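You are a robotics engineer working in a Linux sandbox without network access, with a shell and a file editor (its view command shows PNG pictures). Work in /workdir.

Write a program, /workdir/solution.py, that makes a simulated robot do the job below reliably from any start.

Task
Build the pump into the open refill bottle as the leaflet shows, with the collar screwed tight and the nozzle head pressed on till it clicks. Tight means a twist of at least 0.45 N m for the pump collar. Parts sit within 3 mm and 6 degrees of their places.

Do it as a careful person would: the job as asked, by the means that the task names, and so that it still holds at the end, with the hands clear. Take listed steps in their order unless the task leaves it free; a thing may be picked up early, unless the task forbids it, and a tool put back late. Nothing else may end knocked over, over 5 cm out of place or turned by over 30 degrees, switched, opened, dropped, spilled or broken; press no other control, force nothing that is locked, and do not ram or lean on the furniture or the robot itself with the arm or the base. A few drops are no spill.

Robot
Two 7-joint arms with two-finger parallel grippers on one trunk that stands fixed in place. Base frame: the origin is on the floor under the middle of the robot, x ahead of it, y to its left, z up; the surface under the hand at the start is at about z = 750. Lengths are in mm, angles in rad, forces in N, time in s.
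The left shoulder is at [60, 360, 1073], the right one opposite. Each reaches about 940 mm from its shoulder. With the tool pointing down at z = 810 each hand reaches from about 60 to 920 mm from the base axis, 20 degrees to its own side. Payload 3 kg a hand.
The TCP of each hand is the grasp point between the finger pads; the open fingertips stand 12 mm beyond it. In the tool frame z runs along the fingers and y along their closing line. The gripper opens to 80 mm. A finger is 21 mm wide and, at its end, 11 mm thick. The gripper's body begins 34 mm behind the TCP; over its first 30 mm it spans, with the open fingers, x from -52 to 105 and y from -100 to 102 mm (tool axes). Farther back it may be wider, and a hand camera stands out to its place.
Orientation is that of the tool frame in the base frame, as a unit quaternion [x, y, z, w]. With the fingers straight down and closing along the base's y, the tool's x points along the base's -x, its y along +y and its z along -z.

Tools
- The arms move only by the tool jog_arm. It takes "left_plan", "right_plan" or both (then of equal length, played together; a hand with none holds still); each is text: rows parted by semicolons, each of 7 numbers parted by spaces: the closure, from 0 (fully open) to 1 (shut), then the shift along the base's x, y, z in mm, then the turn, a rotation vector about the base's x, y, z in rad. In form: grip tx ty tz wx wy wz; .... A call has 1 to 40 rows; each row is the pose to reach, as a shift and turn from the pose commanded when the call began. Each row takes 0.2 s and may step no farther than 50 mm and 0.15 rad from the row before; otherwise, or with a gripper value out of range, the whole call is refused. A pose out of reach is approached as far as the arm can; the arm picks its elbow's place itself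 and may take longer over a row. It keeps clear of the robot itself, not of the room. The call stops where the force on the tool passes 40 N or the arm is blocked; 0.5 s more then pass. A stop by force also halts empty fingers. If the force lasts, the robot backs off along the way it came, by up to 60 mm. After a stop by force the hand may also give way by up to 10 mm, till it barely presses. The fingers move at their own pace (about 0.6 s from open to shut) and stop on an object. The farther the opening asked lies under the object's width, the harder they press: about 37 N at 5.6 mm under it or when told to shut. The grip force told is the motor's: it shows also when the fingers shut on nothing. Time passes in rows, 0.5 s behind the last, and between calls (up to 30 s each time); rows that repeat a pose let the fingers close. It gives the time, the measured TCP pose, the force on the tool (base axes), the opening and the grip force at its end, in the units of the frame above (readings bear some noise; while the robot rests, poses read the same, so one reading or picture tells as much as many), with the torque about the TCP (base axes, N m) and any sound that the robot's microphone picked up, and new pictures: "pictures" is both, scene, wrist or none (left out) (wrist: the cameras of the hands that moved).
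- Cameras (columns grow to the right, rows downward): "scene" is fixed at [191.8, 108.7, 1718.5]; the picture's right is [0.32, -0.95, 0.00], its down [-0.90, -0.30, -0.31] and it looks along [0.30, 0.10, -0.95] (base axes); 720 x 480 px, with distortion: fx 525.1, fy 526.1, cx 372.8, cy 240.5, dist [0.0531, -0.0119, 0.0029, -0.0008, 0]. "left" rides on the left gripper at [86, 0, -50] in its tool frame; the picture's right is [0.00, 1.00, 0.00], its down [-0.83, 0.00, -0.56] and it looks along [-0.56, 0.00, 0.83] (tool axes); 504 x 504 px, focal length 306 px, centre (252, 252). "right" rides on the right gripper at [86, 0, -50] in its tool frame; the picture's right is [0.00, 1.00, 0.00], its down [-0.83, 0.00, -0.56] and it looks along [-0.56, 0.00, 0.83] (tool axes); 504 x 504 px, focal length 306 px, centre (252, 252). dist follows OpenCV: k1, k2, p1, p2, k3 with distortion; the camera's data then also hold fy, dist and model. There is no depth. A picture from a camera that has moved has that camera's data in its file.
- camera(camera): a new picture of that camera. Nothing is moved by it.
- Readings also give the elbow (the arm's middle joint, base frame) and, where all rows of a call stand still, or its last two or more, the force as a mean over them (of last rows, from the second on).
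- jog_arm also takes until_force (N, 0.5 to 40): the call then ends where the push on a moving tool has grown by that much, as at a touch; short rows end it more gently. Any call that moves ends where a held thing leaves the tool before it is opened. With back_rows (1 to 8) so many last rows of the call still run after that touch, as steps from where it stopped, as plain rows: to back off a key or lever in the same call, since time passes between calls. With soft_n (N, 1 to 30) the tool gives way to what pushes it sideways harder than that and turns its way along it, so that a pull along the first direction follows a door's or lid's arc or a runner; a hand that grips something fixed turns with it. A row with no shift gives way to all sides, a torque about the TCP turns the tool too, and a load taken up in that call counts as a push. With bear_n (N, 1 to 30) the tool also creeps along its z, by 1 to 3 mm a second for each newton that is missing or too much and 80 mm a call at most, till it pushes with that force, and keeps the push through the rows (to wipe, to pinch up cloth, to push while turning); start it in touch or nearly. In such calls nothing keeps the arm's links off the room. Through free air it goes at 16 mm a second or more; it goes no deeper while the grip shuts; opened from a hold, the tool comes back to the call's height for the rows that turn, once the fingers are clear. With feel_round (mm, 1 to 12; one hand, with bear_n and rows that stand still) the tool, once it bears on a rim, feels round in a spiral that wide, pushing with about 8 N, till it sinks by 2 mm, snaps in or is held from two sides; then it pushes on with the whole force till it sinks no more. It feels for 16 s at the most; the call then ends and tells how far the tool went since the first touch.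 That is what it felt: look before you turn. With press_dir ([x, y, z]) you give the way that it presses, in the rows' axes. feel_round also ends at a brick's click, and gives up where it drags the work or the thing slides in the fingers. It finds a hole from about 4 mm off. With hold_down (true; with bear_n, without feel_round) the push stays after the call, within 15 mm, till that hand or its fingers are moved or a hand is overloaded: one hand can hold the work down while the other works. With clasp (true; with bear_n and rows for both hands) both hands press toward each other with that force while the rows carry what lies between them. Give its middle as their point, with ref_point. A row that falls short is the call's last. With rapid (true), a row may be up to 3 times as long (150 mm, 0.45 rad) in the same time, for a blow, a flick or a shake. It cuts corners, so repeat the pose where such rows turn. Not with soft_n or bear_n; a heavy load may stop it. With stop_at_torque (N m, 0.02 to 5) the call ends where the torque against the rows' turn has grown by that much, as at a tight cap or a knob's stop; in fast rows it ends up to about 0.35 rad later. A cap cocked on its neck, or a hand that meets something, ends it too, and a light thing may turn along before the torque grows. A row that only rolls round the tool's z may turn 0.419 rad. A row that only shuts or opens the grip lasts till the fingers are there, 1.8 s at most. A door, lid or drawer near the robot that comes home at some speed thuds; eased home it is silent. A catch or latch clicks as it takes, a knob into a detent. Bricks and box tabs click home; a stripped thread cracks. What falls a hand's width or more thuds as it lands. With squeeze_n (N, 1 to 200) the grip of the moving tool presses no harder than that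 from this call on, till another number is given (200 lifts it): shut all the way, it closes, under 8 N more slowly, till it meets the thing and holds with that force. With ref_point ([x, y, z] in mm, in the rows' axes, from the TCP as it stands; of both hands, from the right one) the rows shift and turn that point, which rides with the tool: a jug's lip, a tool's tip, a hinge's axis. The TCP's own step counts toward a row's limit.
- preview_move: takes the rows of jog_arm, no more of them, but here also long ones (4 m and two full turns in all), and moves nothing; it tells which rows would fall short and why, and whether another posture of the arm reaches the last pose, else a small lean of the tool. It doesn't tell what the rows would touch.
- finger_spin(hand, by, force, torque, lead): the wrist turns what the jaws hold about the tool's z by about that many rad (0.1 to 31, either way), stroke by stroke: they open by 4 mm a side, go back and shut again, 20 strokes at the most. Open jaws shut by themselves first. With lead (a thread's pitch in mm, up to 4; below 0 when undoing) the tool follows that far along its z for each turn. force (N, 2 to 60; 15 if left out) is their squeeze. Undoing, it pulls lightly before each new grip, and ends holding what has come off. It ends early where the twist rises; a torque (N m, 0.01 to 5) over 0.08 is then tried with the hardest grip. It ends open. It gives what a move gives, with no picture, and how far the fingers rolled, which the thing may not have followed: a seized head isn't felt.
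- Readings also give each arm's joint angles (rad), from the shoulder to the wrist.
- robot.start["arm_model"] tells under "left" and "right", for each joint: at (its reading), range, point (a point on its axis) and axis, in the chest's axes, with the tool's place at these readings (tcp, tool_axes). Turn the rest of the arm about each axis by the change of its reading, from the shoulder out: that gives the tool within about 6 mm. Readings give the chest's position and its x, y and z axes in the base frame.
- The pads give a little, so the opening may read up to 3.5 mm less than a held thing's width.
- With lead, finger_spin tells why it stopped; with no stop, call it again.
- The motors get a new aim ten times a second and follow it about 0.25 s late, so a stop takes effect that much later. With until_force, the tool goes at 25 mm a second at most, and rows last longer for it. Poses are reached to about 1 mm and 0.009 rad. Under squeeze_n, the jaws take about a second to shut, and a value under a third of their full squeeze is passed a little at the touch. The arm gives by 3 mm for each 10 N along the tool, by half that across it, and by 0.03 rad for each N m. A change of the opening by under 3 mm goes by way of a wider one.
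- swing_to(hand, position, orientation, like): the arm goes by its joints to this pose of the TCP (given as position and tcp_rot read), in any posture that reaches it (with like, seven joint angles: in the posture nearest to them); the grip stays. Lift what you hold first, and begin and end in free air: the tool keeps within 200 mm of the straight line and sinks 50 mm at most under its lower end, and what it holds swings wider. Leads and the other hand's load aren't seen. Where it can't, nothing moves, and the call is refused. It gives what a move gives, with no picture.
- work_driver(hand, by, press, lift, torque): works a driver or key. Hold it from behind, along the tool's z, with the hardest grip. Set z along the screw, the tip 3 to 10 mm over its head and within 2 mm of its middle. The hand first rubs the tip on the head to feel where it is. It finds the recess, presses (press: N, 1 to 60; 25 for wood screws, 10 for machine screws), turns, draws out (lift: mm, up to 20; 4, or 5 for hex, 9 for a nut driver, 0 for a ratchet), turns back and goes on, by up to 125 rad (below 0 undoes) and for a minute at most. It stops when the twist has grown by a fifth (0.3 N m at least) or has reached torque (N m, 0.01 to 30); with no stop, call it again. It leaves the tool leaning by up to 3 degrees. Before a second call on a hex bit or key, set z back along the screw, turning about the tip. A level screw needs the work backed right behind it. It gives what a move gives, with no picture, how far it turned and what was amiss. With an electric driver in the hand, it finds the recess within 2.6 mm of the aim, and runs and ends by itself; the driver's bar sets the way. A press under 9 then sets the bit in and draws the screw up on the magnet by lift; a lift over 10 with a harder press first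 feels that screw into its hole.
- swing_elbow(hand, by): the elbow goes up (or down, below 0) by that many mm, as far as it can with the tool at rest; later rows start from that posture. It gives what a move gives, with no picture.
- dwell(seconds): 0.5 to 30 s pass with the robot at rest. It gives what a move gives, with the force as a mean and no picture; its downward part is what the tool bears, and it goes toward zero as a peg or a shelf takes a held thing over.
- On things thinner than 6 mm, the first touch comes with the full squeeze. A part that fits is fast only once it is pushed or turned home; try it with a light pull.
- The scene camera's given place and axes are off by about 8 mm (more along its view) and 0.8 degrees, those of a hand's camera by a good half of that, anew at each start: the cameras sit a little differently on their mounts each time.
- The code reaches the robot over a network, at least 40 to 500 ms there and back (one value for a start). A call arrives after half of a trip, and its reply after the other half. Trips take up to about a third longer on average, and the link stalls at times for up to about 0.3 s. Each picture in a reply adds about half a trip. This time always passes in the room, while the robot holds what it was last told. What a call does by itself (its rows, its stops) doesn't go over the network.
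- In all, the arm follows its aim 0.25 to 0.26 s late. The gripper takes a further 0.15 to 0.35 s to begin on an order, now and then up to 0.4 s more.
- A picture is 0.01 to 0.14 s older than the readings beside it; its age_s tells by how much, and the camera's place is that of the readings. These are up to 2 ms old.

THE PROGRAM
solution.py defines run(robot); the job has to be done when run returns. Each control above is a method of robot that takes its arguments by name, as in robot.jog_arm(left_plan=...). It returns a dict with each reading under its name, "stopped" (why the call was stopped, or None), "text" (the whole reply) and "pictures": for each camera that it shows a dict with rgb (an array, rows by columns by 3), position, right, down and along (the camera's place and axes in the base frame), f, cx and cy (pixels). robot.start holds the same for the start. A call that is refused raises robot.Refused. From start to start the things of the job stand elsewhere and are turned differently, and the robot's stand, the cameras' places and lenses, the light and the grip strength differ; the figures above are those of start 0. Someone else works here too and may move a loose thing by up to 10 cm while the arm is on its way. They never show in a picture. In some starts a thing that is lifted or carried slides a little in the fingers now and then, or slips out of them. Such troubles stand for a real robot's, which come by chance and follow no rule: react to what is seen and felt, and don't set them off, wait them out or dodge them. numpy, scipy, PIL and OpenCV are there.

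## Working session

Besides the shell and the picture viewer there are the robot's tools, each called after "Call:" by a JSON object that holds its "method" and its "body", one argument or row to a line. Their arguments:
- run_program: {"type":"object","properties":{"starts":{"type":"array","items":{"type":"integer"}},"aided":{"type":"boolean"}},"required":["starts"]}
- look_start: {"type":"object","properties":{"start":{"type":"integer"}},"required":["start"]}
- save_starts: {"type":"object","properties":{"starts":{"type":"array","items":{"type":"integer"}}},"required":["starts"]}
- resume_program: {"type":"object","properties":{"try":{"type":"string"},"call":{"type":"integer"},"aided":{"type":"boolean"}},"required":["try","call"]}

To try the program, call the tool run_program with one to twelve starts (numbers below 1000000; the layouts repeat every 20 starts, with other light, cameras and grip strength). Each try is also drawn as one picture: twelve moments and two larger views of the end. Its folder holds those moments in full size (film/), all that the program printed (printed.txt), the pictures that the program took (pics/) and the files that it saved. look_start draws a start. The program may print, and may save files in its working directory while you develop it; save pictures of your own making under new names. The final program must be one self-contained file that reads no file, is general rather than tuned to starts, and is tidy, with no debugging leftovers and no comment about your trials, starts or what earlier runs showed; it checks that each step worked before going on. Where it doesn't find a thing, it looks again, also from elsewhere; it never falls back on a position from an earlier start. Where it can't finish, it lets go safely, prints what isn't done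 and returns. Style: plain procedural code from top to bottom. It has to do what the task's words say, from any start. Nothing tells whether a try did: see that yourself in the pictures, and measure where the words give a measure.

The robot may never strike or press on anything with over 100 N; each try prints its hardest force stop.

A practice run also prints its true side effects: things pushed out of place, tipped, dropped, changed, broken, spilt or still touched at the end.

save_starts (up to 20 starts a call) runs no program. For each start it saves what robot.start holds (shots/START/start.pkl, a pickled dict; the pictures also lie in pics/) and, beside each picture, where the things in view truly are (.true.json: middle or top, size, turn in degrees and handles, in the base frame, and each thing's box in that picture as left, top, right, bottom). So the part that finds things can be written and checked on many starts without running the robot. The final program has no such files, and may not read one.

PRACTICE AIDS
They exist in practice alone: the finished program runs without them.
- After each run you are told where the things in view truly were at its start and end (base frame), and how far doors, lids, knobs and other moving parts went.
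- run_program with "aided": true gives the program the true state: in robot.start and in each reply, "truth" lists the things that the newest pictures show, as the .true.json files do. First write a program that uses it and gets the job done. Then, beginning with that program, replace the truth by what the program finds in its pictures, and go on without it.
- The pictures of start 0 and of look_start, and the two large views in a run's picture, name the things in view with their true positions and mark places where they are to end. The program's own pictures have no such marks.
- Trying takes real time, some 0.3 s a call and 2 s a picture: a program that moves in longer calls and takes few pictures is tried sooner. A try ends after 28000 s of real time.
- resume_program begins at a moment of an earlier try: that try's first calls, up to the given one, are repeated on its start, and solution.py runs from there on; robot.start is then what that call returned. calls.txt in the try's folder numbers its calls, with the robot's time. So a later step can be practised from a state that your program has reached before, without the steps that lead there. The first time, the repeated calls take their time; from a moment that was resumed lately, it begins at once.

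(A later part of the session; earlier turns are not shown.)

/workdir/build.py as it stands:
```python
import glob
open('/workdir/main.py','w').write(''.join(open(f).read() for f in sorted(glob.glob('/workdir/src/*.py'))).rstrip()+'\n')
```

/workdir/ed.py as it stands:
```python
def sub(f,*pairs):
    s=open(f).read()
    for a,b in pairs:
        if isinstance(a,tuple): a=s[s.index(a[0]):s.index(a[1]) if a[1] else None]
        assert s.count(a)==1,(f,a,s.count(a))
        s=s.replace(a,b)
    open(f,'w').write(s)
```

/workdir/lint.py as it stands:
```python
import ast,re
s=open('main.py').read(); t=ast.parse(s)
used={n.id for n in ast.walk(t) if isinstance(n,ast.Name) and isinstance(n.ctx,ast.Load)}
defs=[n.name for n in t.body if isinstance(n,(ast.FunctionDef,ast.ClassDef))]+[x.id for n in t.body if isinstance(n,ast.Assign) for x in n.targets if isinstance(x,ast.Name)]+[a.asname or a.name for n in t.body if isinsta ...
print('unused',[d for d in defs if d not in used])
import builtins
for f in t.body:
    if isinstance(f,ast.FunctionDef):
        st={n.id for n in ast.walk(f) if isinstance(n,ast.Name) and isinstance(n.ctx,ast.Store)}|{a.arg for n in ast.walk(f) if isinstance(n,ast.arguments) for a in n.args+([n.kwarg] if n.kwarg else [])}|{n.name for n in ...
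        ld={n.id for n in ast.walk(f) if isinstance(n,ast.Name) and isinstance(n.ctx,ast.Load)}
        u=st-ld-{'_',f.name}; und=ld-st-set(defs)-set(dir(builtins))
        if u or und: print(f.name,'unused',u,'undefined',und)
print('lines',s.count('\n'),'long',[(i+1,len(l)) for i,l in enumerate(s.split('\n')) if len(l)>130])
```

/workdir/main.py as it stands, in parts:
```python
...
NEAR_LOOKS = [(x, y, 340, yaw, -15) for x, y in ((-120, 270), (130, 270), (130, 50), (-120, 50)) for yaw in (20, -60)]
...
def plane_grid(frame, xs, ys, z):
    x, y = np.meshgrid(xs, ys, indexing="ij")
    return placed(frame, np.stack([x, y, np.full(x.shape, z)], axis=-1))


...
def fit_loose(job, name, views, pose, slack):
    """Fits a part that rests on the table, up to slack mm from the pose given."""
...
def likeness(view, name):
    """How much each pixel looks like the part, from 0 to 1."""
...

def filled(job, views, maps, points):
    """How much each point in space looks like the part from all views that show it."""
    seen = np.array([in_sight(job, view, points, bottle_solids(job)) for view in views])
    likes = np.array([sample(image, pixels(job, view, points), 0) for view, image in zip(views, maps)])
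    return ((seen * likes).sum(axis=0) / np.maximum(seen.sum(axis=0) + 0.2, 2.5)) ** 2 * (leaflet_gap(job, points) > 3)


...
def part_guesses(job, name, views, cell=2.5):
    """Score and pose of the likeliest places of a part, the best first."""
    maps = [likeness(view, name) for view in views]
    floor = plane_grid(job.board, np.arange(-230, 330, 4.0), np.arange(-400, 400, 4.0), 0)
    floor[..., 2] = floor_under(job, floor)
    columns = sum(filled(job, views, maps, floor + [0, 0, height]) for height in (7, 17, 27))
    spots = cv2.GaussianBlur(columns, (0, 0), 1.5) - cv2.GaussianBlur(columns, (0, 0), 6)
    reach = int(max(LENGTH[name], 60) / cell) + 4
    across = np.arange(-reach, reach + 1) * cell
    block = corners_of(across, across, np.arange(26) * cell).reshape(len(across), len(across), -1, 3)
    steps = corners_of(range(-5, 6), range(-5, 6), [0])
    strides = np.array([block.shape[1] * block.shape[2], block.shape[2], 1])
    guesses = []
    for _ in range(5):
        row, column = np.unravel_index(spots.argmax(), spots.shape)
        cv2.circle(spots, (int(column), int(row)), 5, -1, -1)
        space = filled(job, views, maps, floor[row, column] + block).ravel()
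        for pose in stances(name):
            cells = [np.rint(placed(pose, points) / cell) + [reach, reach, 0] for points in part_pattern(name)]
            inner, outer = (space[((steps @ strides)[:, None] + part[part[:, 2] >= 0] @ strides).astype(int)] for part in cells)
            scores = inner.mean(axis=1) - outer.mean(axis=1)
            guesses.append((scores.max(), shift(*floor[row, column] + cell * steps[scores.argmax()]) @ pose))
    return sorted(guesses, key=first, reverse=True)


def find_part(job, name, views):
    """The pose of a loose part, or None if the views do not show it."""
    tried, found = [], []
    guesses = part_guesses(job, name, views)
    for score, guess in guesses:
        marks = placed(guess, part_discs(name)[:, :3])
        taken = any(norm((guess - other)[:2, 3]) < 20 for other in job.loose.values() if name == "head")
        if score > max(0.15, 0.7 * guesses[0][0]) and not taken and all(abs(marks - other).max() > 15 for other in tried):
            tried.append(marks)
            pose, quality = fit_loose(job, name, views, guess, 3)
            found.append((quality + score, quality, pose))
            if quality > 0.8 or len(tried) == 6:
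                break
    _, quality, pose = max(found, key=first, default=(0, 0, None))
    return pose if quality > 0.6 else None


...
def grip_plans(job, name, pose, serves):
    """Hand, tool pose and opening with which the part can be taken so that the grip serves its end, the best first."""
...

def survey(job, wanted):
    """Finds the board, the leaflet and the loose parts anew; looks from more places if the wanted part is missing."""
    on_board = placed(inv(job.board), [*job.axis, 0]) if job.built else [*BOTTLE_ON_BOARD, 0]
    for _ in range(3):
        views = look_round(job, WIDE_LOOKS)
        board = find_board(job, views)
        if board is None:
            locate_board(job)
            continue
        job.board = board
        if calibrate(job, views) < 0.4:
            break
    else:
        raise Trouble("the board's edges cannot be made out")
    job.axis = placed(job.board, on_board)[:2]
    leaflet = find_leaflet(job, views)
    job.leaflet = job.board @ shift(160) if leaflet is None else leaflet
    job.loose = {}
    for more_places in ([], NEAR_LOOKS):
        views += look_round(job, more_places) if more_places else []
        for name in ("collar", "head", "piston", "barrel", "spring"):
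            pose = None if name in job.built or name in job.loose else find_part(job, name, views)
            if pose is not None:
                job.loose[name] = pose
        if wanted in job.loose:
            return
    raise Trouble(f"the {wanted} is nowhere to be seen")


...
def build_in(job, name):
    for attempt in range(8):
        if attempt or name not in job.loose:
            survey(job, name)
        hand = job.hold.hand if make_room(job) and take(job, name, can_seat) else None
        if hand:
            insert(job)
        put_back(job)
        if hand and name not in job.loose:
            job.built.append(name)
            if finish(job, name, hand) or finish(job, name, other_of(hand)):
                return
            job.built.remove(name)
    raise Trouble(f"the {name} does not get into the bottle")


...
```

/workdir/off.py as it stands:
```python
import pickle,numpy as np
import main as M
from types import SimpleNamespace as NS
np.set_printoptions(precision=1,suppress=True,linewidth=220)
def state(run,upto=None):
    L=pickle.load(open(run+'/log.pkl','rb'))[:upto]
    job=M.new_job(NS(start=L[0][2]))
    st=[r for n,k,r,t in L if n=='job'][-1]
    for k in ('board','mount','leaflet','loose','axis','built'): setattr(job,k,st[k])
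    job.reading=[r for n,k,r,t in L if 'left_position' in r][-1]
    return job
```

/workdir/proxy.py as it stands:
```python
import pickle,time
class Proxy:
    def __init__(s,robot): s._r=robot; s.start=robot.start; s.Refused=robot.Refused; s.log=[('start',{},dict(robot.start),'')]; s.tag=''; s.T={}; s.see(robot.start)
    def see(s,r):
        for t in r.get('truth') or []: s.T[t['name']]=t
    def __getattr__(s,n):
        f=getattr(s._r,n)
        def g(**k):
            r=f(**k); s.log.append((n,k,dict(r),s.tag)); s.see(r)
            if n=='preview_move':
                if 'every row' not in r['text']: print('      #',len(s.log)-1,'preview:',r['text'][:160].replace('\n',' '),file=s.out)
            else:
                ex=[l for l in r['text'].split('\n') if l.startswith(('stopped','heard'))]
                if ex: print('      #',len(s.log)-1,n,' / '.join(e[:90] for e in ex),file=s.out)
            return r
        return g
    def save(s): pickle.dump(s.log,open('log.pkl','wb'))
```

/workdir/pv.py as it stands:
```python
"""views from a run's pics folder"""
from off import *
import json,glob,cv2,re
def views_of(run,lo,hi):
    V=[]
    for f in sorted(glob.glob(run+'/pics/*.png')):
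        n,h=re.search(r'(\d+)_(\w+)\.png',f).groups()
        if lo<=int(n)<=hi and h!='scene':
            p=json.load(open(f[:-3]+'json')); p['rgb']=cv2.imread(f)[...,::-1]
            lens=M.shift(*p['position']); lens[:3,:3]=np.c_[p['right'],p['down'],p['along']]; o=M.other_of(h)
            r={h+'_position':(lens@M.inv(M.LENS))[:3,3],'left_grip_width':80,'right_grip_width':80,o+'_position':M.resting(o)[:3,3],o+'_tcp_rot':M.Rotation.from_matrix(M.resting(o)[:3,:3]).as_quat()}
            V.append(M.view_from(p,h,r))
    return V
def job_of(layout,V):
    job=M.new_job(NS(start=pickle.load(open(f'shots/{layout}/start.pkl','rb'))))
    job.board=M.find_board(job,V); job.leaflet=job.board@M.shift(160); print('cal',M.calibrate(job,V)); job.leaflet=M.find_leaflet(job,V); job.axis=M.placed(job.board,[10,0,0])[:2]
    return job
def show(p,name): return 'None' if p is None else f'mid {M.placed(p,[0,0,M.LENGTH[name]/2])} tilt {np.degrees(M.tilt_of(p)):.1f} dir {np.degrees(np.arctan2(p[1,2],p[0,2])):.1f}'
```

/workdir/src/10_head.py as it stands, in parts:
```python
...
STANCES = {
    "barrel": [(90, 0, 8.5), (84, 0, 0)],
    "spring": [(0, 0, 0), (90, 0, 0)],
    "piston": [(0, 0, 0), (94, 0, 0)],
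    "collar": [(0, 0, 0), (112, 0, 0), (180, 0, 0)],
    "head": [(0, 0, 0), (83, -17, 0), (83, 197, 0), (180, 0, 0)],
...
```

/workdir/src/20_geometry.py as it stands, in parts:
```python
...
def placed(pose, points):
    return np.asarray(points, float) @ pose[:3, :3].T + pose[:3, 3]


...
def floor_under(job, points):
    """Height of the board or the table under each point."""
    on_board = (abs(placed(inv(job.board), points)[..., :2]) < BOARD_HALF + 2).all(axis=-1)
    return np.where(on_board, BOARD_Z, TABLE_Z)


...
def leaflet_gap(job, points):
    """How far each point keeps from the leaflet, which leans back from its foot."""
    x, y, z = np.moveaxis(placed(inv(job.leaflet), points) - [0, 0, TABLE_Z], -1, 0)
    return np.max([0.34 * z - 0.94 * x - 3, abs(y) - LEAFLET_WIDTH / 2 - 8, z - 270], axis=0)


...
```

View /workdir/m1.png

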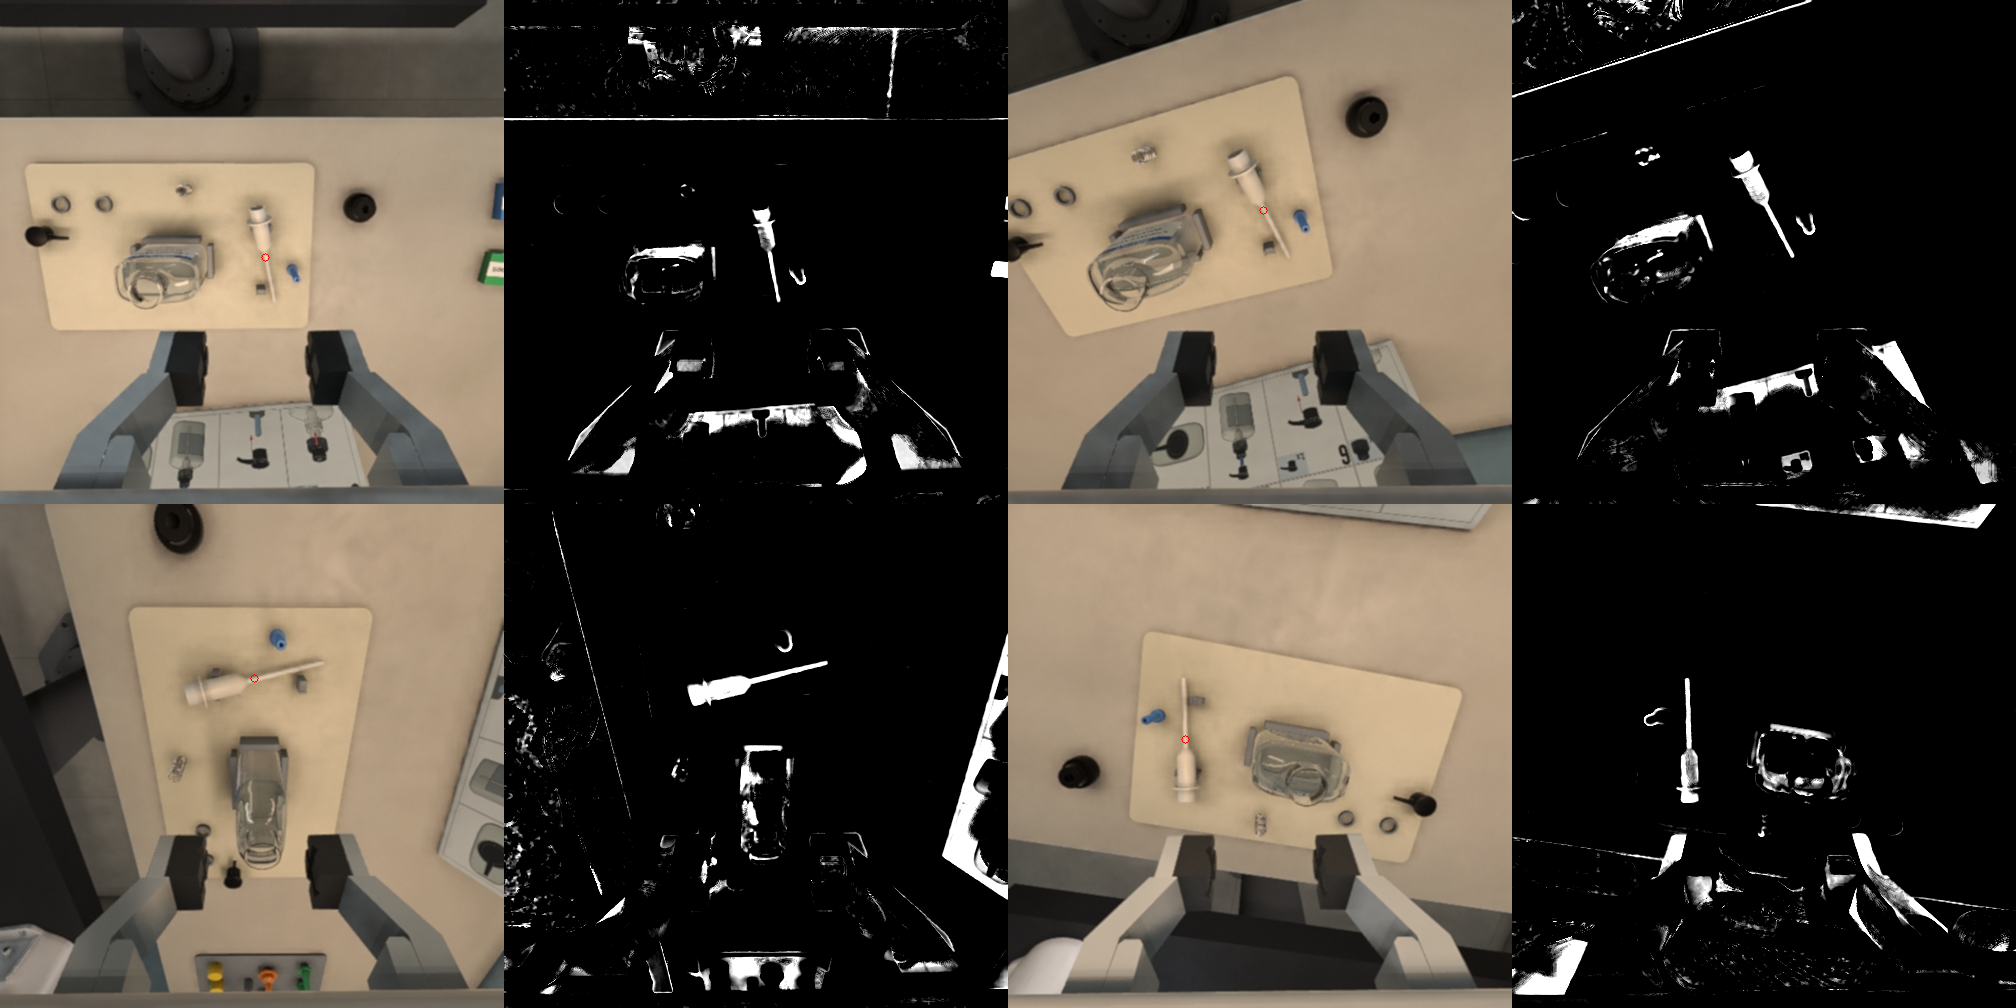

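```bash
cd /workdir; cat > t7.py <<'E'
from pv import *
import time
V=views_of('keep/207',78,114); job=job_of(7,V)
name='barrel'
maps=[M.likeness(v,name) for v in V]
floor=M.plane_grid(job.board,np.arange(-230,330,4.0),np.arange(-400,400,4.0),0)
floor[...,2]=M.floor_under(job,floor)
ims=[]
for h in (7,17,27,37):
    ims.append(M.filled(job,V,maps,floor+[0,0,h]))
columns=sum(ims[:3])
spots=cv2.GaussianBlur(columns,(0,0),1.5)-cv2.GaussianBlur(columns,(0,0),6)
ims.append(spots.copy()); ims.append((M.leaflet_gap(job,floor+[0,0,7])>3)*0.5)
for _ in range(10):
    r,c=np.unravel_index(spots.argmax(),spots.shape); print(floor[r,c],round(spots[r,c],2)); cv2.circle(spots,(int(c),int(r)),5,-1,-1)
im=np.vstack([np.hstack(ims[:3]),np.hstack(ims[3:])])
cv2.imwrite('m1.png',cv2.resize(np.clip(im*255,0,255).astype(np.uint8),None,fx=2.5,fy=2.5,interpolation=cv2.INTER_NEAREST))
E
OMP_NUM_THREADS=1 python t7.py; grep -i leaflet shots/7/pics/*scene*.true.json | head -3; ls shots/7 shots/7/pics
```

```text
cal 0.11381650863751998
[757.1 115.3 750. ] 0.91
[461.2 211.3 756. ] 0.87
[477.1 107.3 756. ] 0.66
[753.2 155.3 750. ] 0.63
[485.1  27.3 756. ] 0.63
[769.1 -32.7 750. ] 0.63
[429.2 207.4 756. ] 0.58
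[773.1 -52.7 750. ] 0.56
[473.1  55.3 756. ] 0.55
[757.1  91.3 750. ] 0.53
shots/7:
pics
start.pkl

shots/7/pics:
000_left.json
000_left.png
000_left.true.json
000_right.json
000_right.png
000_right.true.json
000_scene.json
000_scene.png
000_scene.true.json
```

View /workdir/m1.png

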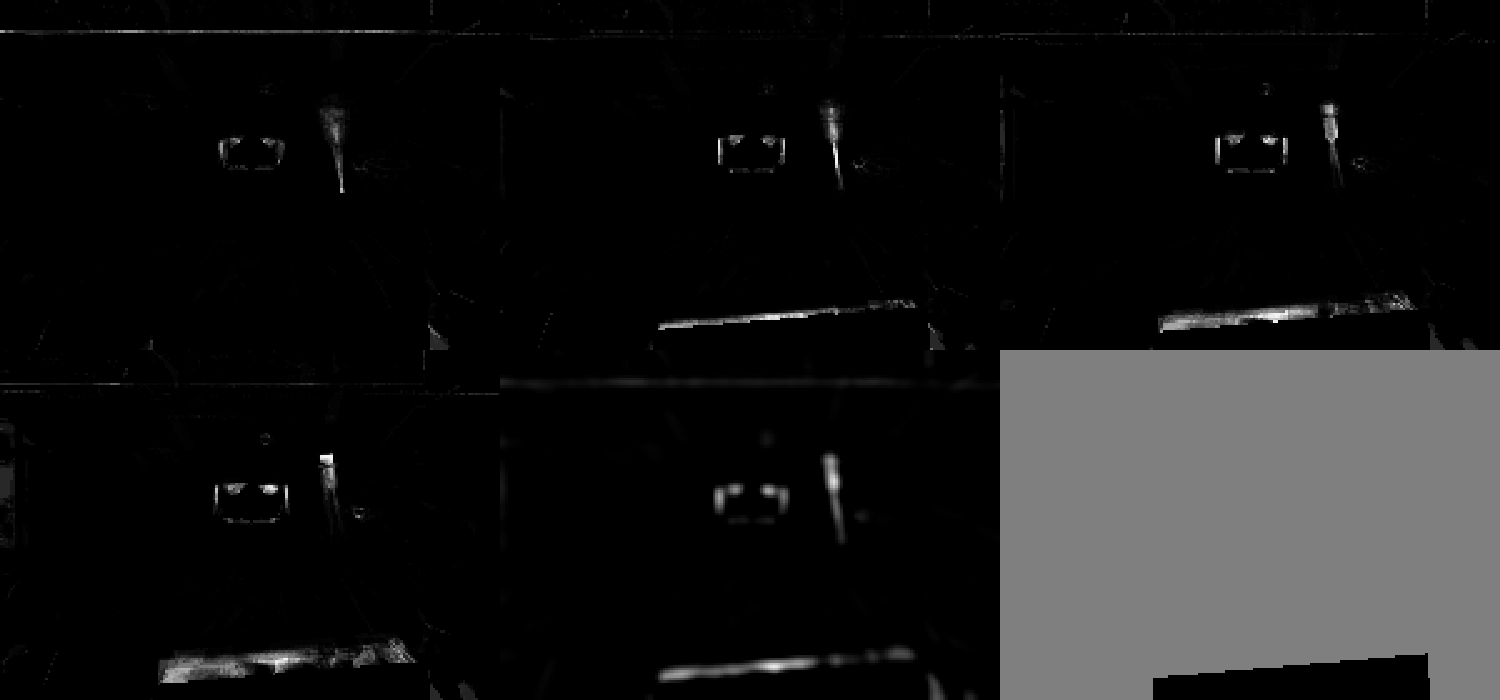

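```bash
cd /workdir; cat > t7.py <<'E'
from pv import *
import time
V=views_of('keep/207',78,114); job=job_of(7,V)
for n in ('collar','head','piston'): job.loose[n]=M.find_part(job,n,V)
def test():
    t=time.time(); G=M.part_guesses(job,'barrel',V); print('best',round(G[0][0],2),time.time()-t)
    G=[(s,g) for s,g in G if np.linalg.norm(M.placed(g,[0,0,75])[:2]-[488,211])<60]
    for s,g in G[:5]:
        p,q=M.fit_loose(job,'barrel',V,g,3); print(round(s,2),show(g,'barrel'),'->',show(p,'barrel'),round(q,2))
test()
M.STANCES['barrel']=[(90,0,8.5),(84,0,0),(78,0,0),(72,0,0),(84,0,8),(96,0,0),(102,0,0)]
test()
E
OMP_NUM_THREADS=1 python t7.py
```

```text
cal 0.11381650863751998
best 0.35 8.633569240570068
0.25 mid [496.6 214.8 782. ] tilt 90.0 dir -170.0 -> mid [489.  212.2 775.1] tilt 79.4 dir -169.0 0.84
0.24 mid [497.3 206.3 782. ] tilt 90.0 dir 180.0 -> mid [490.1 209.8 778.5] tilt 83.3 dir -172.0 0.68
0.21 mid [496.6 197.9 782. ] tilt 90.0 dir 170.0 -> mid [495.1 205.6 782.8] tilt 90.4 dir -178.5 0.49
0.21 mid [513.8 217.3 767.4] tilt 84.0 dir -170.0 -> mid [511.8 216.3 770.9] tilt 79.5 dir -169.0 0.57
0.2 mid [494.4 223.  782. ] tilt 90.0 dir -160.0 -> mid [489.6 212.4 777.5] tilt 83.3 dir -168.7 0.73
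best 0.37 8.660105228424072
0.31 mid [495.5 212.1 774.5] tilt 78.0 dir -170.0 -> mid [488.9 212.  774.8] tilt 78.9 dir -169.1 0.84
0.27 mid [496.3 214.8 775.4] tilt 84.0 dir -170.0 -> mid [488.9 211.9 774.9] tilt 79.0 dir -169.1 0.84
0.25 mid [496.6 214.8 782. ] tilt 90.0 dir -170.0 -> mid [489.  212.2 775.1] tilt 79.4 dir -169.0 0.84
0.24 mid [497.3 206.3 782. ] tilt 90.0 dir 180.0 -> mid [490.1 209.8 778.5] tilt 83.3 dir -172.0 0.68
0.23 mid [497.1 206.3 775.4] tilt 84.0 dir 180.0 -> mid [488.9 212.  774.8] tilt 78.9 dir -169.1 0.84
```

```bash
cd /workdir; ls runs; ls runs/026* | head -40; for d in runs/026*; do echo $d $(ls $d/pics 2>/dev/null | wc -l); done; ls keep; df -h . | tail -1; cat src/47_search.py | sed -n 1,90p | head -5; cat ed.py
```

```text
002_start2
003_start13
004_start10
005_start10
006_start10
007_start10
008_start10
009_start10
010_start10
011_start10
012_start10
013_start21
014_start20
014_start23
014_start24
014_start25
014_start27
014_start28
014_start29
014_start32
014_start33
014_start34
014_start36
014_start38
015_start42
015_start44
015_start46
015_start55
016_start62
016_start64
016_start66
016_start75
017_start62
018_start80
018_start81
018_start83
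018_start84
018_start85
018_start86
019_start100
019_start104
019_start83
019_start87
019_start88
019_start89
020_start109
020_start90
020_start91
020_start92
020_start93
020_start94
021_start96
021_start97
021_start98
021_start99
022_start105
022_start116
022_start117
022_start118
023_start118
024_start118
025_start130
025_start136
025_start137
025_start138
026_start200
026_start201
026_start202
026_start203
026_start204
026_start205
026_start206
026_start207
026_start208
026_start209
runs/026_start200:
calls.txt
film
film.png
pics
printed.txt
solution.py

runs/026_start201:
calls.txt
film
film.png
pics
printed.txt
solution.py

runs/026_start202:
calls.txt
film
film.png
pics
printed.txt
solution.py

runs/026_start203:
calls.txt
film
film.png
pics
printed.txt
solution.py

runs/026_start204:
calls.txt
film
film.png
pics
printed.txt
solution.py

runs/026_start200 92
runs/026_start201 90
runs/026_start202 116
runs/026_start203 92
runs/026_start204 98
runs/026_start205 124
runs/026_start206 96
runs/026_start207 84
runs/026_start208 116
runs/026_start209 94
207
/dev/vda        252G  3.3G   78G   5% /
def likeness(view, name):
    """How much each pixel looks like the part, from 0 to 1."""
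    red, _, blue = cv2.split(cv2.GaussianBlur(view.rgb, (0, 0), 0.8))
    tint = (blue - red) / (blue + red + 20)
    bluish = np.clip((tint - np.median(tint) - 0.15) / 0.15, 0, 1)
def sub(f,*pairs):
    s=open(f).read()
    for a,b in pairs:
        if isinstance(a,tuple): a=s[s.index(a[0]):s.index(a[1]) if a[1] else None]
        assert s.count(a)==1,(f,a,s.count(a))
        s=s.replace(a,b)
    open(f,'w').write(s)
```

```bash
cd /workdir; cp main.py main_v1.py; cat > e.py <<'E'
from ed import sub
sub('src/10_head.py',('"barrel": [(90, 0, 8.5), (84, 0, 0)],','"barrel": [(90, 0, 8.5), (84, 0, 0), (78, 0, 0), (98, 0, 0)],'))
sub('src/47_search.py',
('def filled(job, views, maps, points):','def filled(job, name, views, maps, points):'),
('''    return ((seen * likes).sum(axis=0) / np.maximum(seen.sum(axis=0) + 0.2, 2.5)) ** 2 * (leaflet_gap(job, points) > 3)''',
'''    off_leaflet = leaflet_gap(job, points) > (20 if name == "barrel" else 3)
    return ((seen * likes).sum(axis=0) / np.maximum(seen.sum(axis=0) + 0.2, 2.5)) ** 2 * off_leaflet'''),
('filled(job, views, maps, floor + [0, 0, height])','filled(job, name, views, maps, floor + [0, 0, height])'),
('filled(job, views, maps, floor[row, column] + block)','filled(job, name, views, maps, floor[row, column] + block)'),
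('''        if score > max(0.15, 0.7 * guesses[0][0]) and not taken and all(abs(marks - other).max() > 15 for other in tried):
''','''        apart = np.array([abs(marks - other).max() for other in tried])
        if score > max(0.15, 0.55 * guesses[0][0]) and not taken and all(apart > 15) and sum(apart < 70) < 4:
'''),
('len(tried) == 6','len(tried) == 10'))
E
python e.py && python build.py && python lint.py; cat > t8.py <<'E'
import sys
from pv import *
import main_v1 as O, time
def first_views(run):
    fs=sorted(f for f in glob.glob(run+'/pics/*.png') if 'scene' not in f and not f.split('/')[-1].startswith('000'))
    n=[int(f.split('/')[-1][:3]) for f in fs]
    return views_of(run,n[1],n[10])
for s in map(int,sys.argv[1:]):
    V=views_of('keep/207',78,114) if s==0 else first_views(f'runs/026_start{s}')
    job=job_of(7 if s==0 else s%20,V)
    for n in ("collar","head","piston","barrel","spring"):
        t=time.time(); a=O.find_part(job,n,V); t1=time.time(); b=M.find_part(job,n,V); t2=time.time()
        d=None if a is None or b is None else round(abs(a-b)[:3,3].max(),1)
        if d!=0: print(s,n,show(a,n),'|',show(b,n),d,round(t1-t,1),round(t2-t1,1))
        if b is not None: job.loose[n]=b
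E
(OMP_NUM_THREADS=1 python t8.py 0 200 201 202 203 204 > a.txt 2>&1 &); OMP_NUM_THREADS=1 python t8.py 205 206 207 208 209 > b.txt 2>&1; sleep 45; cat a.txt b.txt
```

```text
unused []
lines 1453 long []
cal 0.16640398414856272
cal 0.09059708231346715
cal 0.09550787570569569
cal 0.10516788621534576
cal 0.14357040373734353
```

```bash
cd /workdir; sleep 60; cat a.txt; pgrep -f t8.py
```

```text
cal 0.11381650863751998
0 barrel None | mid [488.9 212.  774.9] tilt 78.9 dir -169.0 None 12.1 10.6
cal 0.11449124699845481
cal 0.08759137712053373
cal 0.13715862168153803
cal 0.15254632459454437
cal 0.11940808190465366
```

```bash
cd /workdir; cat > t9.py <<'E'
from pv import *
from itertools import islice
V=views_of('keep/207',78,114); job=job_of(7,V)
for n in ("collar","head","piston","barrel","spring"): job.loose[n]=M.find_part(job,n,V)
p=job.loose['barrel']
for h,t,o in islice(M.grip_plans(job,'barrel',p,M.can_seat),4): print(h,t[:3,3],t[:3,2],o)
E
OMP_NUM_THREADS=1 python t9.py; sed -n 55,80p runs/026_start207/calls.txt | cut -c1-150; cat map3.py; cat exp2.py
```

```text
cal 0.11381650863751998
right [414.1 197.5 789.8] [ 0.3  0.1 -0.9] 46.0
right [414.1 197.5 789.8] [ 0.3  0.1 -0.9] 46.0
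right [413.5 197.3 789.9] [ 0.5  0.1 -0.9] 46.0
right [415.2 197.7 789.5] [ 0.2  0.  -1. ] 46.0
55 107.1 s jog_arm
56 107.3 s preview_move
57 108.6 s jog_arm
58 111.5 s jog_arm
59 113.3 s jog_arm
60 114.6 s jog_arm
61 115.2 s preview_move
62 120.4 s jog_arm
63 121.8 s jog_arm
64 122.0 s camera
65 122.2 s preview_move
66 123.8 s jog_arm
67 124.0 s camera
68 124.4 s preview_move
69 127.6 s jog_arm
70 127.7 s camera
71 128.2 s preview_move
72 131.4 s jog_arm
73 131.5 s camera
74 132.6 s preview_move
75 137.6 s jog_arm
76 140.0 s jog_arm
77 140.2 s camera
78 140.7 s preview_move
79 144.3 s jog_arm
80 144.6 s preview_move
from off import *
import sys,time,glob,re
from multiprocessing import Pool
base=state('runs/018_start83')
LAY={}
for f in sorted(glob.glob('runs/*/dev.txt')):
    s=int(re.search(r'start(\d+)',f)[1])%20; t=open(f).read()
    m=re.search(r'find_leaflet : \[\s*(\S+)\s+(\S+)\s+\S+\] t0.0 y(\S+)',t); d={}
    for n in M.ORDER:
        k=re.search(r'find_part '+n+r':.*TRUE \[(\S+), (\S+), (\S+)\] t\S+ y(\S+)',t)
        if k: d[n]=[float(x) for x in k.groups()]
    if m and len(d)==5 and s not in LAY: LAY[s]=(tuple(map(float,m.groups())),d)
def sample(seed,mode):
    rng=np.random.default_rng(seed); s=sorted(LAY)[seed%len(LAY)]; (lx,ly,lyaw),d=LAY[s]; name=M.ORDER[rng.integers(mode=='moved',5)]
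    job=NS(**vars(base)); bx,by=d['barrel'][0]-7,d['barrel'][1]-125; job.board=M.shift(bx,by); job.leaflet=M.shift(lx,ly)@M.turn(z=np.radians(lyaw)); job.axis=np.array([bx+10.,by]); job.built=list(M.ORDER[:M.ORDER.index(name)]); job.bad_grips=[]
    job.loose={n:M.shift(*d[n][:2],756)@M.turn(z=np.radians(d[n][3])) for n in M.ORDER[M.ORDER.index(name)+1:]}
    st=[p for p in M.stances(name) if (abs(p[2,2])<0.7 if mode=='fallen' else p[2,2]>0.7)][-36 if name=='barrel' else 0:]
    while 1:
        a,r=rng.uniform(0,7),rng.uniform(30,100) if mode=='moved' else rng.uniform(0,80); u=0 if mode=='moved' or rng.random()<.5 else rng.random()
        x,y=np.array(d[name][:2])*(1-u)+u*job.axis+r*np.array([np.cos(a),np.sin(a)])
        p=M.shift(x,y,0)@st[rng.integers(len(st))]; p[2,3]+=M.floor_under(job,M.placed(p,M.part_skin(name))).max()
        if M.room(job,M.placed(p,M.part_skin(name)),M.obstacles(job))>(12 if mode=='moved' else 1) and x>bx-175: break
    job.loose[name]=p
    return job,name,p,(seed,s,name,round(x-bx),round(y-by),round(np.degrees(np.arctan2(p[1,2],p[0,2]) if mode=='fallen' else M.yaw_of(p))),round(M.leaflet_gap(job,np.array([x,y,750.]))))
def cell(seed):
    job,name,p,info=sample(seed,sys.argv[1]); t=time.time()
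    r='seat' if any(M.grip_plans(job,name,p,M.can_seat)) else 'shift' if any(M.grip_plans(job,name,p,M.can_shift)) else 'nospot' if any(M.grip_plans(job,name,p,lambda *a:True)) else 'NONE'
    return (r,*info,round(time.time()-t))
if __name__=='__main__':
  with Pool(2) as P:
    R=P.map(cell,eval(sys.argv[2]),1)
    from collections import Counter
    print(len(LAY),sys.argv[1],Counter(r[0] for r in R),'max time',max(r[-1] for r in R))
    for r in R:
        if r[0] in('NONE','nospot'): print(*r,end=' | ')
    print()
import main as M, numpy as np, pickle, sys
from types import SimpleNamespace as NS
from proxy import Proxy
np.set_printoptions(precision=2,suppress=True,linewidth=220)
def fresh(robot,layout,built,bx,by):
    P=Proxy(robot); P.out=sys.stdout; P.start=pickle.load(open(f'/workdir/shots/{layout}/start.pkl','rb'))
    job=M.new_job(P); job.reading=robot.start; job.built=list(M.ORDER[:built]); job.board=M.shift(bx,by); job.leaflet=job.board@M.shift(160); job.axis=np.array([bx+10.,by]); return job,P
def run(robot):
    job,P=fresh(robot,18,1,483,29)
    print({h:M.joints_of(job,h) for h in M.HANDS})
    M.survey(job,'spring'); p=job.loose['spring']; print(p,job.board,job.leaflet)
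    pickle.dump({k:v for k,v in vars(job).items() if k!='robot'},open('job.pkl','wb'))
    for h,tool,o in M.grip_plans(job,'spring',p,M.can_seat):
        M.park(job,M.other_of(h)); print(h,round(np.degrees(M.tilt_of(tool))),round(np.degrees(M.yaw_of(tool))),M.route(job,h,M.shift(z=60)@tool,None) is not None,M.joints_of(job,h))
```

```bash
cd /workdir; cat > e.py <<'E'
from ed import sub
sub('src/60_task.py',
('def survey(job, wanted):','def survey(job, wanted, thorough):'),
('''looks from more places if the wanted part is missing."""''','''from more places if need be, or if told to be thorough."""'''),
('    for more_places in ([], NEAR_LOOKS):','    for more_places in [NEAR_LOOKS] if thorough else [[], NEAR_LOOKS]:'),
('            survey(job, name)','            survey(job, name, thorough=attempt > 2)'))
E
python e.py && python build.py && python lint.py; cp main.py solution.py; cat devrun.py | head -40
```

```text
unused []
lines 1453 long []
"""Runs main.py with logging; truth (if aided) is only logged."""
import main as M, numpy as np, time, traceback, functools, pickle
from proxy import Proxy
from truthlib import tpose,NAMES
INV={v:k for k,v in NAMES.items()}
np.set_printoptions(precision=1,suppress=True,linewidth=200)
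def short(v):
    if isinstance(v,np.ndarray) and v.shape==(4,4): return f'{v[:3,3]} t{np.degrees(M.tilt_of(v)):.1f} y{np.degrees(M.yaw_of(v)):.0f}'
    if isinstance(v,(float,np.floating)): return f'{v:.2f}'
    if isinstance(v,tuple): return ', '.join(short(x) for x in v)
    if isinstance(v,list): return f'[{len(v)}]'
    return str(v)
def run(robot,hook=None):
    t0=time.time(); P=Proxy(robot); out=open('dev.txt','w'); P.out=out; depth=[0]; J=[]; count={}
    def wrap(fn,enter=False):
        f=getattr(M,fn)
        @functools.wraps(f)
        def g(job,*a,**k):
            J[:]=[job]; name=next((x for x in a if isinstance(x,str) and x in M.ORDER),job.hold.name if job.hold else ''); old=P.tag
            count[fn]=count.get(fn,0)+1
            if enter: P.tag=f'{name} {fn}'; out.write(f'{"  "*depth[0]}> {fn} {name} #{len(P.log)} {job.reading["time_s"]:.0f}s\n'); depth[0]+=1
            try: r=f(job,*a,**k)
            finally: depth[0]-=enter; P.tag=old
            x=''
            if fn in('find_opening','finish'): x=f'axis {job.axis}'
            if fn in('lower_in',): h=job.hold; x=f'foot {(M.tool_of(job,h.hand)@h.held)[:3,3]} clicked {job.clicked}'
            if fn=='take' and not r: x=' '.join(f"{n[:3]}:{[rr[h+'_grip_width'] for h in M.HANDS if h+'_plan' in kk]}{'!' if rr.get('stopped') else ''}" for n,kk,rr,_ in P.log[-8:] if n in('jog_arm','camera'))
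            if fn=='take' and job.hold: x=f'{job.hold.hand} w{job.reading[job.hold.hand+"_grip_width"]} f{job.reading[job.hold.hand+"_grasp_force"]}'
            if fn in('find_part','fit_held','seen_in_bottle','spring_in_barrel') and INV.get(name) in P.T: t=P.T[INV[name]]; x=f'   TRUE {t["centre"]} t{t["tilt"]} y{t["yaw"]} z{t["foot_top_z"][0]}'
            if fn=='seen_in_bottle' and name in('collar','head'): x+=' bottle '+str([(t['centre'],t['yaw']) for n,t in P.T.items() if 'bottle' in n])
            if fn in('fit_held','take','seen_in_bottle','survey'): P.log.append(('job',dict(fn=fn,name=name),dict(board=job.board,mount=dict(job.mount),leaflet=job.leaflet,loose=dict(job.loose),axis=job.axis,built=list(job.built),held=job.hold.held if job.hold else None,result=r),P.tag))
            out.write(f'{"  "*depth[0]}{fn} {name}: {short(r)} {x}\n'); out.flush(); return r
        setattr(M,fn,g)
    for fn in ('survey','take','set_down','carry','check_hold','lower_in','seen_in_bottle','spring_in_barrel','screw_on','press_home','turn_spout','locate_board'): wrap(fn,True)
    for fn in ('calibrate','find_leaflet','find_part','fit_held','find_opening','finish','approach'): wrap(fn)
    if hook: hook(M,P)
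    try: M.run(P)
    except Exception: traceback.print_exc(); traceback.print_exc(file=out)
    finally:
        P.save(); out.close()
```

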